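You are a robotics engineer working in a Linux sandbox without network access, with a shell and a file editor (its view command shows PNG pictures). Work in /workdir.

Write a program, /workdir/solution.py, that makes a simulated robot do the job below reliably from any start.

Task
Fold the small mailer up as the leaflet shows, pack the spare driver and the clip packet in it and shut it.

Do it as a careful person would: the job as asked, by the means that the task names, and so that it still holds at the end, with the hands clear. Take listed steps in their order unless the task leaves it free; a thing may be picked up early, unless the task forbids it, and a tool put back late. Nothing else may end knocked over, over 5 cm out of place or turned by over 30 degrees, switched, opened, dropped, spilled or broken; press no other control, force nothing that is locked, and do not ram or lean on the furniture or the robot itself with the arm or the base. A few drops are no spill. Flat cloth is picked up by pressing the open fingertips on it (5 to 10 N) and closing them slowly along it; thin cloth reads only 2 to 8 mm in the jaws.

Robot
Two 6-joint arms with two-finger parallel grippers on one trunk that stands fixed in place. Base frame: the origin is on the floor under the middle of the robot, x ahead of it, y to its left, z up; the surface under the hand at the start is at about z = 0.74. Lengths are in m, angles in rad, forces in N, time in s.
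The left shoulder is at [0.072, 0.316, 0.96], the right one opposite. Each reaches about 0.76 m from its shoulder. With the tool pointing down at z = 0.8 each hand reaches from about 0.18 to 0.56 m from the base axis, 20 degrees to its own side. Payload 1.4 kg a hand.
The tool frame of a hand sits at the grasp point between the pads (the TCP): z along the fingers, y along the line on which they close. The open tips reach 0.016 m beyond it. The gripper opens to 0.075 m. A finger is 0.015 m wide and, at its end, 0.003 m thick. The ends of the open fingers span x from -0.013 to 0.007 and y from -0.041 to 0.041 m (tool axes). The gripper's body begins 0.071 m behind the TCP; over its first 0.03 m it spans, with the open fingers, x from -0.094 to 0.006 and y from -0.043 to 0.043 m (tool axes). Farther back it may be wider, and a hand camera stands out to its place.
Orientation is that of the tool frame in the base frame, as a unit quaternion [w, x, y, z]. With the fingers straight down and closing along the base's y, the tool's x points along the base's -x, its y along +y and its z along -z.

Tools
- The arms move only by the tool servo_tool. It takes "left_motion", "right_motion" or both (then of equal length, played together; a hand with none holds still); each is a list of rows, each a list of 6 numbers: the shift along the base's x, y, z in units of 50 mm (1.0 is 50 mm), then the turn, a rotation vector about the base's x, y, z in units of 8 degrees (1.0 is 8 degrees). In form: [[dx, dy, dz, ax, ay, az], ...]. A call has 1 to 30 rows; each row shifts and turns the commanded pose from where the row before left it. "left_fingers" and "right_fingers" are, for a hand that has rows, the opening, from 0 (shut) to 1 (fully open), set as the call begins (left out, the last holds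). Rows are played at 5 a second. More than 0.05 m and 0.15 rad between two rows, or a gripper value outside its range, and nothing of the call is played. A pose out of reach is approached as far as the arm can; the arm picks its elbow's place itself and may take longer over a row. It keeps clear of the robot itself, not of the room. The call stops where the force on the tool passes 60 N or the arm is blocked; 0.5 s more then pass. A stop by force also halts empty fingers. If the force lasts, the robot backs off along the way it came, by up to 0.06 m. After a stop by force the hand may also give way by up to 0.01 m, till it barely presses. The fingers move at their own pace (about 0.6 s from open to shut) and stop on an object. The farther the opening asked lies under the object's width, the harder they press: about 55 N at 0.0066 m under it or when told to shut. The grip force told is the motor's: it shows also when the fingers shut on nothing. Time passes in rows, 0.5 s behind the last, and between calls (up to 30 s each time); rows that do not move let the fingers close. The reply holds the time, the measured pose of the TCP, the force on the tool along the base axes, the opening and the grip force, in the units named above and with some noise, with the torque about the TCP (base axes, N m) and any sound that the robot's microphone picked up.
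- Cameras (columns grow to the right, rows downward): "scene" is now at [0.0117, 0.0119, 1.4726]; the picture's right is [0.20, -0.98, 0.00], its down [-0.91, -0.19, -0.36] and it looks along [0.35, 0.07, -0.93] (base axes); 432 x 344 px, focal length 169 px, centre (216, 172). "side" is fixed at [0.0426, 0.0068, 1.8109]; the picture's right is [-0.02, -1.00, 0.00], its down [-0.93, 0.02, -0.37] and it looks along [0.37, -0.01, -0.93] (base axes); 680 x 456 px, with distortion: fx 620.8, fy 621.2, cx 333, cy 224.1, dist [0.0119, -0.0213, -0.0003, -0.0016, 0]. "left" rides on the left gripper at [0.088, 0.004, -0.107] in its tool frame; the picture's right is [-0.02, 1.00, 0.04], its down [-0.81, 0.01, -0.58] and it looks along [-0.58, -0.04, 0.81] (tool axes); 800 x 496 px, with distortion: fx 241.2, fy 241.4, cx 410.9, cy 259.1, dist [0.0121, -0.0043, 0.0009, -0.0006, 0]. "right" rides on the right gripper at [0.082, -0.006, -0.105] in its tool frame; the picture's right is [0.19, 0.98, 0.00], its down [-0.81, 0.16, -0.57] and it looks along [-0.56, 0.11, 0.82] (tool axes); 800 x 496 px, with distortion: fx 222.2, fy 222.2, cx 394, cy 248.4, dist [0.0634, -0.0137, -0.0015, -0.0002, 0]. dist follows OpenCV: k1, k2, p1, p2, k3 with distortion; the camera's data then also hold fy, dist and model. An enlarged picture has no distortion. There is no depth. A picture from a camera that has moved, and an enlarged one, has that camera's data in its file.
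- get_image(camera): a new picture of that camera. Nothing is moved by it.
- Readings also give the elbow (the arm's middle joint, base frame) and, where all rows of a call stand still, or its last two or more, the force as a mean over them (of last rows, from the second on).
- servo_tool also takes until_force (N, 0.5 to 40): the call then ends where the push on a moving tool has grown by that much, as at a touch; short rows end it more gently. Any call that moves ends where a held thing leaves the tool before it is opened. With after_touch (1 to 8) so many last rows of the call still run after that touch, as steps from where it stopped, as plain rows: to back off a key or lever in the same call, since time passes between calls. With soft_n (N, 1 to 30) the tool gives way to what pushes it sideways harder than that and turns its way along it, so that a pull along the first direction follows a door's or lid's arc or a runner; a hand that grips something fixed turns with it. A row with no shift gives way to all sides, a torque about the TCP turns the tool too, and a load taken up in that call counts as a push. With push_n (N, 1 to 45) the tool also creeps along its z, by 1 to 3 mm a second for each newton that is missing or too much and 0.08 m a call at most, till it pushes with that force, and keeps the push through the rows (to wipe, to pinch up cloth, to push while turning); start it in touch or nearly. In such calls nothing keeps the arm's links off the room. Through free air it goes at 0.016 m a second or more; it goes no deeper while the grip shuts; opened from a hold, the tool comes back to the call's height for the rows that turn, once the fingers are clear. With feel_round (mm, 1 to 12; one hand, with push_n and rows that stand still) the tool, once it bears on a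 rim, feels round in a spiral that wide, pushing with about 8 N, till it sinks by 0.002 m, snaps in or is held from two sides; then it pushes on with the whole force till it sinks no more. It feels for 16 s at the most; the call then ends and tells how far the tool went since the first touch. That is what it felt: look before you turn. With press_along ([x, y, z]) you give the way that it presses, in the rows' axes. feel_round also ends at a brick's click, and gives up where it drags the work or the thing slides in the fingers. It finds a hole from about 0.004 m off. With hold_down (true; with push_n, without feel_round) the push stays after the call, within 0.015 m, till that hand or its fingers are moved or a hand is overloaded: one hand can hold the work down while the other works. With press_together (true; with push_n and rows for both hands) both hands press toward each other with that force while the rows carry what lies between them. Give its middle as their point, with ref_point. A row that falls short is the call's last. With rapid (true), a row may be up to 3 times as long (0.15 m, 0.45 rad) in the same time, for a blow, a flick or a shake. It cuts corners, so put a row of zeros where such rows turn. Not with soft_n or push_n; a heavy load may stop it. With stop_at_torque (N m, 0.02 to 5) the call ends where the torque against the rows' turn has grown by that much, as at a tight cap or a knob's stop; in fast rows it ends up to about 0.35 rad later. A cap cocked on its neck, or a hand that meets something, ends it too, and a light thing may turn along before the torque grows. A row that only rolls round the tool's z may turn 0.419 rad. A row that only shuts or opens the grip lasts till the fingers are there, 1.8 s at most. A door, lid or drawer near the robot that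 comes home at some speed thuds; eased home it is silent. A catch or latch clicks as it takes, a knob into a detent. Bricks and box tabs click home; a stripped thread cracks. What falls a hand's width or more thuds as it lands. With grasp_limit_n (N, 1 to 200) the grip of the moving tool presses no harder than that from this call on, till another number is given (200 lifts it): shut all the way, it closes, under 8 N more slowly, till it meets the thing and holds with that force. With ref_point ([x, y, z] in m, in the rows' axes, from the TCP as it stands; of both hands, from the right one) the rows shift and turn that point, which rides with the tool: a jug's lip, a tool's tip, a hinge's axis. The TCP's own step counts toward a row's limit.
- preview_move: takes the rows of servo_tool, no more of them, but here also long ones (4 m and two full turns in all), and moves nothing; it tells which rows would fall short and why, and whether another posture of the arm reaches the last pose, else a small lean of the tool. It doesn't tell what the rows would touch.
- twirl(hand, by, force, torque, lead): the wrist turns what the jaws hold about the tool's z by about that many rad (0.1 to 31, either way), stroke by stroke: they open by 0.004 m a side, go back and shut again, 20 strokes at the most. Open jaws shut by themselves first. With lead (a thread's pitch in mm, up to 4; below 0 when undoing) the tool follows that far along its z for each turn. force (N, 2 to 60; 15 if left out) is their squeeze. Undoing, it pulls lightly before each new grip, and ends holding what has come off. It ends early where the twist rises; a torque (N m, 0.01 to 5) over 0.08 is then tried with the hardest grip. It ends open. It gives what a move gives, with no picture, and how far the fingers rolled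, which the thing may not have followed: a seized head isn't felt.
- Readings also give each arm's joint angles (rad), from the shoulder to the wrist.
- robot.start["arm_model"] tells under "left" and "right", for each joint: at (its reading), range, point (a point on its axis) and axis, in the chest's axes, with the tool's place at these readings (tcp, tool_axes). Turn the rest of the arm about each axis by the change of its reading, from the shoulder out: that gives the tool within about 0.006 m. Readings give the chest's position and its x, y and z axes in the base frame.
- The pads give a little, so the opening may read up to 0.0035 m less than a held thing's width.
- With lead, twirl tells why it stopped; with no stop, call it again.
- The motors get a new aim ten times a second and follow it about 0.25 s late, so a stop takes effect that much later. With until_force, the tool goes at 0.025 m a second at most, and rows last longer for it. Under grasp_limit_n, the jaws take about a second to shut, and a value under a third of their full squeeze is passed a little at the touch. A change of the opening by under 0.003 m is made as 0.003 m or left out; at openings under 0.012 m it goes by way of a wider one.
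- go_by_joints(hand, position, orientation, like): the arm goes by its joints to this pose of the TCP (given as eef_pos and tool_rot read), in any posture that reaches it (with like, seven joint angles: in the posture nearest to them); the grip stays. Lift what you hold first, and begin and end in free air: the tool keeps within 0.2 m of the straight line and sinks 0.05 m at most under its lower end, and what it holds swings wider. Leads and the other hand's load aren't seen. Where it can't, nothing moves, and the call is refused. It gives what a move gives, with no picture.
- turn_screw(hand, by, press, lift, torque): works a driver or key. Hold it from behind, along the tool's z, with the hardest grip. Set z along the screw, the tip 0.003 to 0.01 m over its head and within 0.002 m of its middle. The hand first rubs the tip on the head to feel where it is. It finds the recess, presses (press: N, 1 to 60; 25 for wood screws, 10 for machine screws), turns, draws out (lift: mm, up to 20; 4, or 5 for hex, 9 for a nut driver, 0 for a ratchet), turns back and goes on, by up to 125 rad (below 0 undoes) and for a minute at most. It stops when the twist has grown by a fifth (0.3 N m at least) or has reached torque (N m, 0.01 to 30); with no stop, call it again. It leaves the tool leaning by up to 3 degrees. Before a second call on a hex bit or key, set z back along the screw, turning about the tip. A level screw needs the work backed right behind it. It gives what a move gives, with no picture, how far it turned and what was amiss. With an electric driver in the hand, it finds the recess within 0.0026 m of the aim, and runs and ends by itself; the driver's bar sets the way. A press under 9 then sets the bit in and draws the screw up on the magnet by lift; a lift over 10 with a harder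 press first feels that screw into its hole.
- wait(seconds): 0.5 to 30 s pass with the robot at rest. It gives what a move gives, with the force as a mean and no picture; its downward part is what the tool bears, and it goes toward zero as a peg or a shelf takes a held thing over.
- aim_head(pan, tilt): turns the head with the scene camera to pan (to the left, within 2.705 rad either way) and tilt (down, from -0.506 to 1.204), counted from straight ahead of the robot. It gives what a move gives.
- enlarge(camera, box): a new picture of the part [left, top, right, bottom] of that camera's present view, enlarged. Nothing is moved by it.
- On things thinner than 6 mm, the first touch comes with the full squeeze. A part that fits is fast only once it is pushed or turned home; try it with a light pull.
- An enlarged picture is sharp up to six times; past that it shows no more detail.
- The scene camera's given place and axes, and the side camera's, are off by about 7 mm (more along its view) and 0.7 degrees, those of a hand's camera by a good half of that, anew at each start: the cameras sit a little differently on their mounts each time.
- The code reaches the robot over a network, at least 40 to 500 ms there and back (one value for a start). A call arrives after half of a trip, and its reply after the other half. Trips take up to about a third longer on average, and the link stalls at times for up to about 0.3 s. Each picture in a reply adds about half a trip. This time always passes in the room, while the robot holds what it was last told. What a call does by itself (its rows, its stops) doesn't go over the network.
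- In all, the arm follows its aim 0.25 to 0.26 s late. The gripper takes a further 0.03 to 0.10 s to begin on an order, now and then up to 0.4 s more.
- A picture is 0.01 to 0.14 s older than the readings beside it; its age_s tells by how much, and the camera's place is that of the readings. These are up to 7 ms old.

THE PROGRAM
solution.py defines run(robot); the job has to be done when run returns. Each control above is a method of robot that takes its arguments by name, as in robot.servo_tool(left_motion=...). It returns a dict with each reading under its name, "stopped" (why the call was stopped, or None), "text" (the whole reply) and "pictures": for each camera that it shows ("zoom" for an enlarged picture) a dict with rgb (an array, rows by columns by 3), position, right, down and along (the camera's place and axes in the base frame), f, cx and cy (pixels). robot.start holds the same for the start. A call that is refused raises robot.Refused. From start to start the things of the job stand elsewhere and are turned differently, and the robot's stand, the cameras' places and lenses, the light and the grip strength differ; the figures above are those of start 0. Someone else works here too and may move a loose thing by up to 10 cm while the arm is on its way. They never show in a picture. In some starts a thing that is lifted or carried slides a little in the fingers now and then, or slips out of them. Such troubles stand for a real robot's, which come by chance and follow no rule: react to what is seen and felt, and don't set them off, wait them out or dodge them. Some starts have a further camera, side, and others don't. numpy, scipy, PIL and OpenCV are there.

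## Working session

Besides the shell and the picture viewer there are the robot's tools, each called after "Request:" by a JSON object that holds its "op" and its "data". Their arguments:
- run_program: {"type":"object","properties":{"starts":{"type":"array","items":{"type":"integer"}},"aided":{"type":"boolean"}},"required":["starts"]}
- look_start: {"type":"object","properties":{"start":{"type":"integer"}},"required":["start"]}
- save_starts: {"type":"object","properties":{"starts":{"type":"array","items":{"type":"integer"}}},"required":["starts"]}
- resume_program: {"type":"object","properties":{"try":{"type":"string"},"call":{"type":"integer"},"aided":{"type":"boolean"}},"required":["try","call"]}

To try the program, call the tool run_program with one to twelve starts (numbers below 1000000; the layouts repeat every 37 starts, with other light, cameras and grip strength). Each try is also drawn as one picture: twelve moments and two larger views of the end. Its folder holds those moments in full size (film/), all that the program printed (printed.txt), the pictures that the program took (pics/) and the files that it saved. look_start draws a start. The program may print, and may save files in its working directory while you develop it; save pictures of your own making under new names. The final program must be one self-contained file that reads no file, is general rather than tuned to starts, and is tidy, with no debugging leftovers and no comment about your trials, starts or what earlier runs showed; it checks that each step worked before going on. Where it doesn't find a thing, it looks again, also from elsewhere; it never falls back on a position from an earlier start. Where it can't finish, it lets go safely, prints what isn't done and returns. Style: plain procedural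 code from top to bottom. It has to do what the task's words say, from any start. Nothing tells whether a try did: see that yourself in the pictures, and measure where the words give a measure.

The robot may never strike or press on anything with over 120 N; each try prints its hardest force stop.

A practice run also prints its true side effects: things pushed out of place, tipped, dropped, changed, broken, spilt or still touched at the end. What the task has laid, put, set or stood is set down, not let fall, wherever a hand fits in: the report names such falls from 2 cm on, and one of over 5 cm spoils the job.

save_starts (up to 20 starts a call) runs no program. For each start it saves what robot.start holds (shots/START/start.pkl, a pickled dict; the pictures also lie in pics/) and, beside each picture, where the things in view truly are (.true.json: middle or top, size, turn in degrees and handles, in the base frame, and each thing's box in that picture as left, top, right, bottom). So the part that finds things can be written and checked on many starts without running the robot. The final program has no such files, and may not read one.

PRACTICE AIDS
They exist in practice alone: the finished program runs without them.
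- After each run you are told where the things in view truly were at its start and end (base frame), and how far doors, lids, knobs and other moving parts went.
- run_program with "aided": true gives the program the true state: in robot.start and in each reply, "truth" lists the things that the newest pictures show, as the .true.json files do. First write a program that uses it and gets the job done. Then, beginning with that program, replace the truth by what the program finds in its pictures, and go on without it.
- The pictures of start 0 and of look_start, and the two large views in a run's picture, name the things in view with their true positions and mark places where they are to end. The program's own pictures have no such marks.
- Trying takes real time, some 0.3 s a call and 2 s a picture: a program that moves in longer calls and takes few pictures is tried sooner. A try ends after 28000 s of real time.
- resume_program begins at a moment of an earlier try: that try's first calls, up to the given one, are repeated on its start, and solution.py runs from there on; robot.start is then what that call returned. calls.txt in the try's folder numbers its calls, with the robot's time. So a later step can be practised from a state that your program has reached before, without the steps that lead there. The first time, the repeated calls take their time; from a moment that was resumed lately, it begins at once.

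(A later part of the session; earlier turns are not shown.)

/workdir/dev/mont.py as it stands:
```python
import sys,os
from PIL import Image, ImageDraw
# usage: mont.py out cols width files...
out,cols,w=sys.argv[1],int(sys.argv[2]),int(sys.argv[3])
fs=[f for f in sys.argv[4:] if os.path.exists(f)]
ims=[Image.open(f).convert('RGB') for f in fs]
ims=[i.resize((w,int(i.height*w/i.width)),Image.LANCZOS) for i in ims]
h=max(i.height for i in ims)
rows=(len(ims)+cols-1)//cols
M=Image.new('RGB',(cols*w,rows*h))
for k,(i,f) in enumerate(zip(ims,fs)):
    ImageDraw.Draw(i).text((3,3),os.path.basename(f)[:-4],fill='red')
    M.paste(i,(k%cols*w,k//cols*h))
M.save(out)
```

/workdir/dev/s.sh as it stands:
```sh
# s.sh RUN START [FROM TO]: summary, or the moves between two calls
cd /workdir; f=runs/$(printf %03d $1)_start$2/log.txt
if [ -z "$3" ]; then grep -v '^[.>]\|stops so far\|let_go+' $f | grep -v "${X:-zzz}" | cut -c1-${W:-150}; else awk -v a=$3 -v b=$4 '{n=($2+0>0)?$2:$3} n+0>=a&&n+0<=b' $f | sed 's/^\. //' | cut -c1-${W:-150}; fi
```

```bash
cd /workdir; bash dev/s.sh 69 1 163 174; echo; bash dev/s.sh 69 3 165 170; echo; W=200 bash dev/s.sh 69 25 237 238; echo;  bash dev/s.sh 69 2 35 38; grep -h CUT runs/069_start{1,25}/log.txt | sed -n '1p;5p'
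```

```text
163 fold_back_wall+10 l(40 149 42)e(-0 1 -0)F(-3 -0 2)g0.0
164 fold_back_wall+11 l(41 8 43)e(1 -4 6)F(1 1 4)g0.0 back=135
165 overfold+7 l(41 7 42)e(1 -4 6)F(-3 4 5)g0.0 Lbe=-2 Rbe=-2
166 overfold+7 l(41 6 41)e(1 -5 6)F(-2 4 6)g0.0 Lbe=-5 back=138 Rbe=-5
167 overfold+7 l(41 5 39)e(1 -5 5)F(-1 4 7)g0.0 Lbe=-8 back=140 Rbe=-8
168 overfold+7 l(41 3 37)e(1 -6 4)F(-2 5 9)g0.0 Lbe=-13 back=143 Rbe=-13
169 overfold+7 l(42 2 37)e(2 -5 6)F(-2 5 10)g0.0 Lbe=-19 back=145 Rbe=-19
170 overfold+7 l(42 0 35)e(2 -6 5)F(-3 7 12)g0.0 Lbe=-25 back=147 Rbe=-25
172 overfold+9 l(41 106 71)e(1 0 -3)F(2 -1 -1)g0.0 Lbe=-15 back=89 Rbe=-15
173 ease_off+2 r(56 -104 2)e(1 -4 0)F(2 -1 1)g0.0
174 ease_off+3 r(50 -121 28)e(-5 3 -2)F(4 -0 -2)g0.0 box(-6 -18 1 7)

165 hold_down+5 r(59 -103 1)e(4 -3 -1)F(1 -0 23)g0.0
166 approach+3 l(38 289 71)e(-2 -1 1)F(-4 -3 0)g0.0
167 fold_back_wall+10 l(38 146 40)e(-2 -2 -2)F(-1 -1 0)g0.0
168 fold_back_wall+11 l(39 8 41)e(-1 -3 5)F(-2 2 6)g0.0 back=135
169 overfold+7 l(40 7 41)e(-0 -3 6)F(-0 3 5)g0.0
170 overfold+7 l(40 7 41)e(-0 -4 5)F(-1 3 6)g0.0 Lbe=-2 Rbe=-2 back=137

237 let_go+6 l(-109 417 187)e(-0 0 -0)F(-0 -0 0)g74.6
238 let_go+6 r(-158 -260 187)e(0 0 -0)F(-0 -0 -0)g74.9

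35 take+9 r(-217 -302 37)e(-0 3 3)F(-1 0 1)g75.1 box(1 -2 0 0)
36 take+10 r(-218 -302 14)e(-0 2 4)F(1 1 0)g75.1 box(1 -2 0 0)
37 take+11 r(-219 -304 9)e(-1 1 -1)F(-1 -0 -0)g0.2 box(1 -2 0 0)
38 take+12 r(-215 -303 34)e(3 2 -6)F(1 0 -1)g0.2 box(1 -2 0 0)
! CUT 38 <lambda> the jaws are empty
! CUT 198 fold_front_wall a pose is out of reach
! CUT 236 fold_back_wall a pose is out of reach
```

```bash
cd /workdir; bash dev/s.sh 69 1 158 162; bash dev/s.sh 69 1 175 177; bash dev/s.sh 69 3 176 182; bash dev/s.sh 68 14 175 179 | grep -v TEXT
```

```text
158 approach+3 r(53 -187 71)e(-2 -0 1)F(-4 2 0)g0.0
159 hold_down+3 r(55 -106 8)e(0 -1 2)F(-3 1 2)g0.0
160 hold_down+4 r(56 -102 2)e(1 -2 0)F(2 -0 2)g0.0
161 hold_down+5 r(58 -102 2)e(3 -2 -0)F(2 -1 22)g0.0
162 approach+3 l(38 290 72)e(-2 0 2)F(0 1 0)g0.0
175 ease_off+4 r(52 -168 65)e(-3 3 -2)F(-0 1 -1)g0.0 box(-3 -65 1 14)
176 fold_back_wall+14 l(19 200 118)e(-1 -0 -2)F(2 -0 -1)g0.0 box(-3 -66 1 14) Louter=3 back=87
177 stand_by+3 l(-73 417 171)e(3 -1 1)F(1 -1 1)g74.8 r(-78 -262 169)e(-1 0 -1)F(-1 -0 -0)g74.5 box(-17 -81 3 0) Louter=1 back=84
177 overfold+9 l(38 103 71)e(-2 -3 -2)F(3 -1 -3)g0.0 Lbe=-5 Rbe=-5 back=85
178 ease_off+2 r(55 -102 2)e(-0 -2 -0)F(4 -1 1)g0.0 box(-2 1 -1 0)
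179 ease_off+3 r(54 -122 30)e(-1 1 -0)F(4 -1 -2)g0.0 box(-4 -19 1 8)
180 ease_off+4 r(54 -169 63)e(-1 2 -4)F(-0 1 -2)g0.0 box(-3 -65 1 14)
181 fold_back_wall+14 l(17 199 119)e(-3 -1 -1)F(-4 -1 0)g0.0 box(-3 -65 1 14) Louter=4 back=84
182 stand_by+3 l(-71 397 170)e(-1 -2 -0)F(1 -0 0)g75.1 r(-81 -281 170)e(2 -1 0)F(1 -1 0)g74.5 box(-63 -122 16 0) Louter=1 back=80
175 overfold+9 l(38 106 73)e(-2 -0 -1)F(3 -2 -1)g0.0 box(3 6 12 0) back=95
176 ease_off+2 r(42 -101 -1)e(-13 -1 -3)F(1 -3 4)g0.0 box(3 6 12 0)
177 ease_off+3 r(27 -114 2)e(-28 10 -29)F(5 -1 -3)g0.0 box(3 7 12 0)
178 ease_off+4 r(36 -162 18)e(-19 9 -49)F(4 -2 -2)g0.0 box(3 7 12 0)
179 fold_back_wall+14 l(17 200 119)e(-3 -0 -1)F(-1 -1 -2)g0.0 box(3 7 12 0)
```

```bash
cd /workdir; cat > dev/peek.py <<'E'
def run(robot):
    robot.enlarge(camera='scene', box=[156, 132, 276, 228])
    robot.get_image(camera='left'); robot.get_image(camera='right')
E
cp dev/peek.py solution.py
```

```text
(no output)
```

Request:
{"op": "resume_program", "data": {"try": "069_start1", "call": 175}}

```text
start 1: the program ran to its end; ended at 373 s after 3 calls; force stops 0; side effects: spares front is still touched; picture: runs/070_start1/film.png
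truly, at the start (base frame, m): small mailer middle [0.487, -0.094, 0.75], turned 32.0 degrees; spare driver middle [0.335, 0.222, 0.758], turned 110.0 degrees; small mailer inside top [0.485, -0.091, 0.751], turned 32.0 degrees; clip packet middle [0.334, -0.402, 0.756], turned -163.0 degrees; small mailer left lid wing middle [0.32, -0.009, 0.75], turned to 0.0 degrees (shut 90.0, open 0.0); small mailer left inner wall middle [0.332, -0.189, 0.75], turned to -0.0 degrees (shut 90.0, open 0.0); small mailer tuck flap middle [0.364, 0.106, 0.75], turned to -0.0 degrees (shut 90.0, open 0.0); small mailer left back ear middle [0.354, -0.083, 0.75], turned to 0.0 degrees (shut 90.0, open 0.0); small mailer lid middle [0.404, 0.042, 0.75], turned to -0.0 degrees (shut 90.0, open 0.0); small mailer left wall top middle [0.359, -0.173, 0.75], turned to -0.0 degrees (shut 90.0, open 0.0); small mailer left outer wall middle [0.387, -0.156, 0.75], turned to -0.0 degrees (shut 90.0, open 0.0); small mailer back wall middle [0.445, -0.025, 0.75], turned to -0.0 degrees (shut 90.0, open 0.0); small mailer left front ear middle [0.437, -0.218, 0.75], turned to -0.0 degrees (shut 90.0, open 0.0); small mailer right lid wing middle [0.487, 0.093, 0.75], turned to 0.0 degrees (shut 90.0, open 0.0); small mailer right back ear middle [0.537, 0.029, 0.75], turned to 0.0 degrees (shut 90.0, open 0.0); small mailer front wall middle [0.529, -0.163, 0.75], turned to 0.0 degrees (shut 90.0, open 0.0)
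truly, at the end (base frame, m): small mailer middle [0.406, -0.14, 0.789], turned 1.0 degrees; spare driver middle [0.333, 0.383, 0.758], turned 90.0 degrees; small mailer inside top [0.406, -0.136, 0.79], turned 1.0 degrees; clip packet middle [0.334, -0.402, 0.756], turned -163.0 degrees; small mailer right front ear middle [0.511, -0.216, 0.821], turned to 0.1 degrees (shut 90.0, open 0.0); small mailer front wall middle [0.406, -0.22, 0.798], turned to -0.1 degrees (shut 90.0, open 0.0); small mailer right outer wall middle [0.521, -0.137, 0.814], turned to 0.0 degrees (shut 90.0, open 0.0); small mailer right back ear middle [0.505, -0.076, 0.832], turned to -14.6 degrees (shut 90.0, open 0.0); small mailer back wall middle [0.4, -0.084, 0.812], turned to 87.1 degrees (shut 90.0, open 0.0); small mailer right lid wing middle [0.479, -0.07, 0.909], turned to 0.0 degrees (shut 90.0, open 0.0); small mailer lid middle [0.383, -0.072, 0.888], turned to 0.7 degrees (shut 90.0, open 0.0); small mailer right wall top middle [0.553, -0.136, 0.821], turned to 0.0 degrees (shut 90.0, open 0.0); small mailer left front ear middle [0.301, -0.221, 0.775], turned to 1.4 degrees (shut 90.0, open 0.0); small mailer right inner wall middle [0.584, -0.136, 0.828], turned to 0.0 degrees (shut 90.0, open 0.0); small mailer tuck flap middle [0.367, -0.07, 0.96], turned to 18.7 degrees (shut 90.0, open 0.0); small mailer left back ear middle [0.296, -0.081, 0.787], turned to -14.6 degrees (shut 90.0, open 0.0)
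truly, parts that move: small mailer left lid wing turns from 90 (shut) to 0 (open) degrees: 0 at the start, 0 to 0.3 on the way, 0.3 at the end; small mailer left inner wall turns from 90 (shut) to 0 (open) degrees: -0 at the start, -0 to -0 on the way, -0 at the end; small mailer tuck flap turns from 90 (shut) to 0 (open) degrees: -0 at the start, -0 to 41.2 on the way, 18.7 at the end; small mailer left back ear turns from 90 (shut) to 0 (open) degrees: 0 at the start, -32 to 0 on the way, -14.6 at the end; small mailer lid turns from 90 (shut) to 0 (open) degrees: -0 at the start, -0 to 9.6 on the way, 0.7 at the end; small mailer left wall top turns from 90 (shut) to 0 (open) degrees: -0 at the start, -0 to -0 on the way, -0 at the end; small mailer left outer wall turns from 90 (shut) to 0 (open) degrees: -0 at the start, -0 to -0 on the way, 0 at the end; small mailer back wall turns from 90 (shut) to 0 (open) degrees: -0 at the start, -0 to 149.4 on the way, 87.1 at the end
```

```bash
cd /workdir; d=$(ls -d runs/* | tail -1); ls $d/film; python3 dev/mont.py v/a.png 2 560 $(ls -v $d/pics/*.png | tail -3) $(ls $d/film/*.png | tail -1)
```

```text
00_0s.png
01_16s.png
02_46s.png
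03_69s.png
04_87s.png
05_115s.png
06_141s.png
07_178s.png
08_215s.png
09_258s.png
10_325s.png
11_373s.png
```

View /workdir/v/a.png

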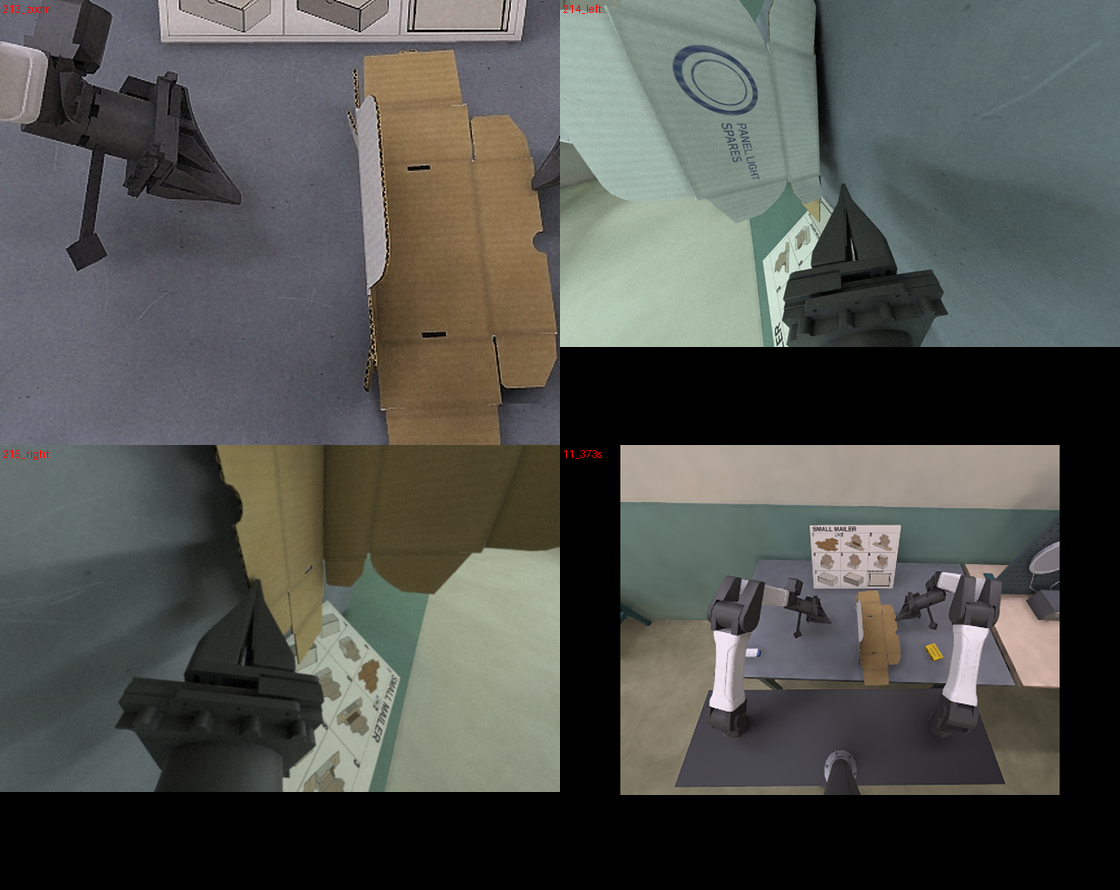

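```bash
cd /workdir && wc -l src/*.py && cat src/a_arm.py
```

```text
  329 src/a_arm.py
   60 src/b_model.py
  337 src/c_see.py
  228 src/e_items.py
  372 src/f_folds.py
  132 src/g_main.py
   12 src/mk.py
   59 src/t_dry.py
   22 src/t_park.py
   20 src/t_survey.py
  126 src/x_dev.py
 1697 total
"""Fold the small mailer, pack the spare driver and the clip packet in it, and shut it.

Lengths are in mm and forces in N. Angles are in degrees, joint angles in rad.
The mailer's frame lies in the middle of its floor, with y toward the lid and z up.
Each fold is written for one side; with S['flip'] set it is mirrored and the hands swap roles.
"""
from itertools import product

import cv2
import numpy as np
from numpy.linalg import inv, norm
from scipy.ndimage import map_coordinates
from scipy.optimize import least_squares
from scipy.spatial.transform import Rotation

S = {}  # what is known at present: readings, calibration, the mailer's pose and its folds


# ---------------------------------------------------------------- geometry

def sin(a):
    return np.sin(np.radians(a))


def cos(a):
    return np.cos(np.radians(a))


def bearing(v):
    return np.degrees(np.arctan2(v[1], v[0]))


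def pose(p, R=np.eye(3)):
    T = np.eye(4)
    T[:3, :3], T[:3, 3] = R, p
    return T


def rot(v):
    """Rotation matrix of a rotation vector in rad."""
    return cv2.Rodrigues(np.array(v, float))[0]


def rotvec(R):
    return Rotation.from_matrix(R).as_rotvec()


def frame(p=(0, 0, 0), rx=0, ry=0, rz=0):
    """Pose at p, turned by a rotation vector in degrees."""
    return pose(p, rot(np.radians([rx, ry, rz])))


def twist(x):
    return pose(x[:3], rot(x[3:]))


def apply(T, points):
    return np.asarray(points) @ T[:3, :3].T + T[:3, 3]


# ---------------------------------------------------------------- the arms

L, R = 'left', 'right'
SIDE = {L: 1, R: -1}
OTHER = {L: R, R: L}
TIP = 17.5  # from the TCP to the fingertips
WRIST = np.array([44, 0, 166.2])  # from the wrist to the TCP, in tool axes
LIMITS = np.array([[-2.58, 2.58], [-1.53, 2.05], [0.40, 3.05], [-1.53, 1.53], [-1.53, 1.53], [-2.05, 2.05]])
STIFFNESS = np.array([80, 80, 80, 10, 10, 10.])  # N m / rad, of the motors
FLEX = np.array([.001, .001, .0018, .0055, .0055, .0055])  # rad / N m, which the motors don't read
LEAD = 130  # the farthest that a command may lie from the hand, or the arm counts as blocked
# An arm's calibration: 6 joint offsets, its mount's pose, 4 joints' sag, and its camera's pose.
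CAL_MEAN = np.r_[np.zeros(12), FLEX[1:5], np.zeros(6)]
CAL_SPREAD = np.r_[[.012] * 3, [.035] * 3, [5] * 3, [.007] * 3, .001, .001, .003, .003, [4] * 3, [.006] * 3]


def chain(h, q):
    """The TCP's pose at joint angles q, with a point on each joint's axis and the axes."""
    shoulder = np.array([60, 300 * SIDE[h], 960.])
    turned = rot([0, 0, q[0]])
    out, across, up = turned.T
    forearm = q[1] + q[2] - .2402
    p1 = shoulder + 20 * out
    p2 = p1 + 264 * (np.sin(q[1]) * out + np.cos(q[1]) * up)
    p3 = p2 + 252.3 * (np.sin(forearm) * out + np.cos(forearm) * up)
    pitched = turned @ rot([0, q[1] + q[2] + q[3], 0])
    p4 = p3 + 74 * pitched[:, 2]
    tool = pitched @ rot([q[4], 0, 0]) @ rot([0, 0, q[5]])
    return (pose(p4 + tool @ WRIST, tool), np.array([shoulder, p1, p2, p3, p4, p4]),
            np.array([up, across, across, across, pitched[:, 0], tool[:, 2]]))


def joints(h, T):
    """The joint angles that bring the TCP to T."""
    w = apply(T, -WRIST) - [60, 300 * SIDE[h], 960]
    swing = np.arctan2(w[1], w[0])
    tool = rot([0, 0, -swing]) @ T[:3, :3]
    pitch = np.arctan2(tool[0, 2], tool[2, 2]) % (2 * np.pi)
    r, z = np.hypot(w[0], w[1]) - 20 - 74 * np.sin(pitch), w[2] - 74 * np.cos(pitch)
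    bend = np.arccos(np.clip((r * r + z * z - 264 ** 2 - 252.3 ** 2) / (2 * 264 * 252.3), -1, 1))
    lift = np.arctan2(r, z) - np.arctan2(252.3 * np.sin(bend), 264 + 252.3 * np.cos(bend))
    return np.array([swing, lift, bend + .2402, pitch - lift - bend - .2402,
                     -np.arcsin(np.clip(tool[1, 2], -1, 1)), np.arctan2(tool[1, 0], tool[1, 1])])


def margin(h, T):
    """How far, in rad, the joints stay from their limits at T."""
    q = joints(h, T)
    return min((q - LIMITS[:, 0]).min(), (LIMITS[:, 1] - q).min())


def posture(h, T):
    """The joint angles at T, and the torques of the arm's own weight on the joints."""
    q = joints(h, T)
    _, P, axes = chain(h, q)
    motor = P[4] + 40 * axes[5]
    middles = np.array([(P[1] + P[2]) / 2, (P[2] + P[3]) / 2, (P[3] + P[4]) / 2, motor, .7 * motor + .3 * T[:3, 3]])
    weights = 9.8 * np.array([1.3, 1, .45, .4, .6])
    torques = np.zeros(6)
    for j in range(1, 6):
        moment = weights[j - 1:] @ (middles[j - 1:] - P[j]) / 1000
        torques[j] = moment[0] * axes[j, 1] - moment[1] * axes[j, 0]
    return q, torques


def true_pose(h, q, torques, cal):
    """Where the TCP truly is when the motors read q."""
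    mount = pose([60, 300 * SIDE[h], 920])
    bent = q + cal[:6] + np.r_[0, cal[12:16], 0] * torques
    return mount @ twist(cal[6:12]) @ inv(mount) @ chain(h, bent)[0]


def reading(h):
    return pose(1000 * np.array(S['reply'][h + '_eef_pos']),
                Rotation.from_quat(np.roll(S['reply'][h + '_tool_rot'], -1)).as_matrix())


def hand_pose(h):
    """Where the TCP truly is now, with the arm bent by what it presses on."""
    q, torques = posture(h, reading(h))
    return true_pose(h, q - FLEX * STIFFNESS * (joints(h, S['cmd'][h]) - q), torques, S['cal'][h])


# ---------------------------------------------------------------- moving
# A waypoint is a 4 x 6 array: the TCP's pose, the force to exert and the point where it acts.

def at(p, camera, lean_x=0, lean_y=0, finger=0, force=(0, 0, 0)):
    """Waypoint with a fingertip at p. The hand's camera is on the side with the given bearing, the
    wrist leans toward x and y, and finger tells how far along the tool's y that fingertip is."""
    T = frame(p, -lean_y, lean_x) @ frame(rz=camera) @ frame(rx=180) @ pose([0, -finger, -TIP])
    return np.c_[T, [*force, 0], [*p, 1]]


def loaded(way, force, point=None):
    """The same waypoint with another force."""
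    return np.c_[way[:, :4], [*force, 0], way[:, 5] if point is None else [*point, 1]]


def pressed(way, force):
    return loaded(way, [0, 0, -force])


def raised(way, height):
    return pose([0, 0, height]) @ pressed(way, 0)


def drawn(way, distance):
    """The waypoint drawn back along the fingers."""
    return pose(-distance * way[:3, 2]) @ pressed(way, 0)


def mirrored(way):
    return np.diag([-1., 1, 1, 1]) @ way @ np.diag([1., -1, 1, 1, 1, 1])


def command(h, way):
    """The pose to command so that the soft arm comes to the waypoint and exerts its force."""
    T = goal = way[:, :4]
    for _ in range(3):
        q, torques = posture(h, T)
        T = chain(h, q)[0] @ inv(true_pose(h, q, torques, S['cal'][h])) @ goal
    if margin(h, T) < -.04:
        raise InterruptedError('a pose is out of reach')
    q = joints(h, T)
    _, P, axes = chain(h, q)
    ahead = np.cross(axes, apply(T @ inv(goal), way[:3, 5]) - P) @ way[:3, 4] / 1000 * (1 / STIFFNESS + FLEX)
    lead = norm(chain(h, q + ahead)[0][:3, 3] - T[:3, 3])
    return chain(h, np.clip(q + ahead * LEAD / max(lead, LEAD), *LIMITS.T))[0]


def call(name, **args):
    reply = getattr(S['robot'], name)(**args)
    if 'left_eef_pos' in reply:
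        S['reply'] = reply
    S['clicks'] += reply['text'].count('click')
    return reply


def play(goals, step, turn_step, still, args):
    """Send the rows that lead each hand through its commanded poses. Returns why it ended early, or ''."""
    rows = {h: [] for h in goals}
    for i in range(max(map(len, goals.values()))):
        shifts = {}
        for h, poses in goals.items():
            start, end = S['cmd'][h], poses[min(i, len(poses) - 1)]
            shifts[h] = np.r_[end[:3, 3] - start[:3, 3], np.degrees(rotvec(end[:3, :3] @ start[:3, :3].T))]
            S['cmd'][h] = end
        n = 1 + int(max(max(norm(d[:3]) / step, norm(d[3:]) / turn_step) for d in shifts.values()))
        for h, d in shifts.items():
            rows[h] += [(d / n / [50, 50, 50, 8, 8, 8]).tolist()] * n
    rows = {h + '_motion': own + [[0] * 6] * still for h, own in rows.items()}
    for first in range(0, max(map(len, rows.values())), 30):
        reply = call('servo_tool', **{key: own[first:first + 30] for key, own in rows.items()}, **args)
        if reply['stopped'] or 'out of reach' in reply['text']:
            S['cmd'].update({h: reading(h) for h in (SIDE if reply['stopped'] else goals)})
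            return reply['stopped'] or 'a pose is out of reach'
    return ''


def go(paths, jaws=None, grip=None, step=30, turn_step=7, still=0):
    """Move the hands through waypoints in the base frame. jaws holds openings, grip limits their force."""
    args = {h + '_fingers': min(gap / 75, 1) for h, gap in (jaws or {}).items()}
    if grip:
        args['grasp_limit_n'] = grip
    goals = {h: [command(h, way) for way in np.reshape(path, (-1, 4, 6))] for h, path in paths.items()}
    ends = {h: [goals[h][-1] if h in goals else S['cmd'][h]] for h in SIDE}
    for _ in range(3):
        why = play(goals, step, turn_step, still, args)
        if 'left the tool' not in why:
            break
        goals = ends  # card that gives way in the jaws also ends a call, and both hands slacken
    if why:
        raise InterruptedError(why)


def who(role):
    return OTHER[role] if S['flip'] else role


def placed(path):
    """Waypoints given in the mailer's frame, in the base frame."""
    return S['box'] @ (mirrored(np.array(path)) if S['flip'] else np.array(path))


def act(role, path, jaws=None, other=None, **args):
    """Move one hand, and with other the second one too, through waypoints in the mailer's frame."""
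    h = who(role)
    paths = {h: placed(path)} if other is None else {h: placed(path), OTHER[h]: placed(other)}
    go(paths, None if jaws is None else {h: jaws}, **args)


def act_both(path, jaws=None, **args):
    """Move the two hands as mirror images of each other."""
    go({who(L): placed(path), who(R): placed(mirrored(np.array(path)))},
       None if jaws is None else {L: jaws, R: jaws}, **args)


def fingertip(role, finger=0):
    """Where a fingertip is now, in the mailer's frame."""
    return apply(inv(S['box']) @ hand_pose(who(role)), [0, -finger if S['flip'] else finger, TIP])


def gap(h):
    return 1000 * S['reply'][h + '_finger_gap']


def wait(seconds):
    call('wait', seconds=seconds)


def trim(h):
    """In free air the readings show what is being commanded; keep the own count in line with them."""
    error = inv(S['cmd'][h]) @ reading(h)
    if norm(error[:3, 3]) > 12 or norm(rotvec(error[:3, :3])) > .04:
        S['trims'][h] = 0
    S['trims'][h] = min(S['trims'][h] + 1, 8)
    S['cmd'][h] = S['cmd'][h] @ twist(np.r_[error[:3, 3], rotvec(error[:3, :3])] / S['trims'][h])


def swing_to(h, way):
    """Waypoints along a straight line to way, turning the wrist the way round that its joints allow."""
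    start = hand_pose(h)
    q0, q1 = joints(h, start), joints(h, way)
    poses = [pose(start[:3, 3] * (1 - t) + way[:3, 3] * t, chain(h, q0 * (1 - t) + q1 * t)[0][:3, :3])
             for t in (1 / 3, 2 / 3)]
    return [T @ inv(way[:, :4]) @ way for T in poses] + [way]


def approach(role, way, jaws):
    """Bring a hand through free air to a waypoint in the mailer's frame."""
    h = who(role)
    go({h: swing_to(h, placed(way))}, {h: jaws}, step=40)


def hold_down(role, way, force, run_up=110):
    """Set a fingertip on the card and keep pressing."""
    approach(role, drawn(way, run_up), jaws=0)
    act(role, drawn(way, 7))
    act(role, [way, pressed(way, 3)], step=6)
    act(role, [pressed(way, force * k / 3) for k in (1, 2, 3)], step=15)


def ease_off(role, way, force):
    """End what hold_down began and draw the hand back."""
    act(role, [pressed(way, f) for f in (force * 2 / 3, force / 3, 3)], step=20)
    act(role, [pressed(way, -3), raised(drawn(way, 30), 10)], step=12)
    act(role, raised(drawn(way, 90), 10))


def stand_by(place=(330, 340, 170), camera=125):
    """Bring both hands, open, to their own sides, with their cameras toward the middle."""
    x, y, z = place
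    go({h: swing_to(h, at([x, s * y, S['table'] + z], s * camera)) for h, s in SIDE.items()},
       {L: 75, R: 75}, grip=200, step=40, still=1)
    for h in SIDE:
        trim(h)


def let_go():
    """Take the force off both hands, open them, draw them back and lift them at the shoulders."""
    jaws = {h: gap(h) + 25 if gap(h) > 1 else 0 for h in SIDE}
    for (back, lift), h in product(((0, 0), (50, 0), (0, .2)), SIDE):
        T = chain(h, joints(h, hand_pose(h)) - [0, lift, 0, 0, 0, 0])[0] @ pose([0, 0, -back])
        try:
            go({h: np.c_[T, np.zeros(4), T[:, 3]]}, {h: jaws[h]}, grip=200, step=15, still=2)
        except (InterruptedError, S['robot'].Refused):
            continue
        if lift:
            trim(h)
```

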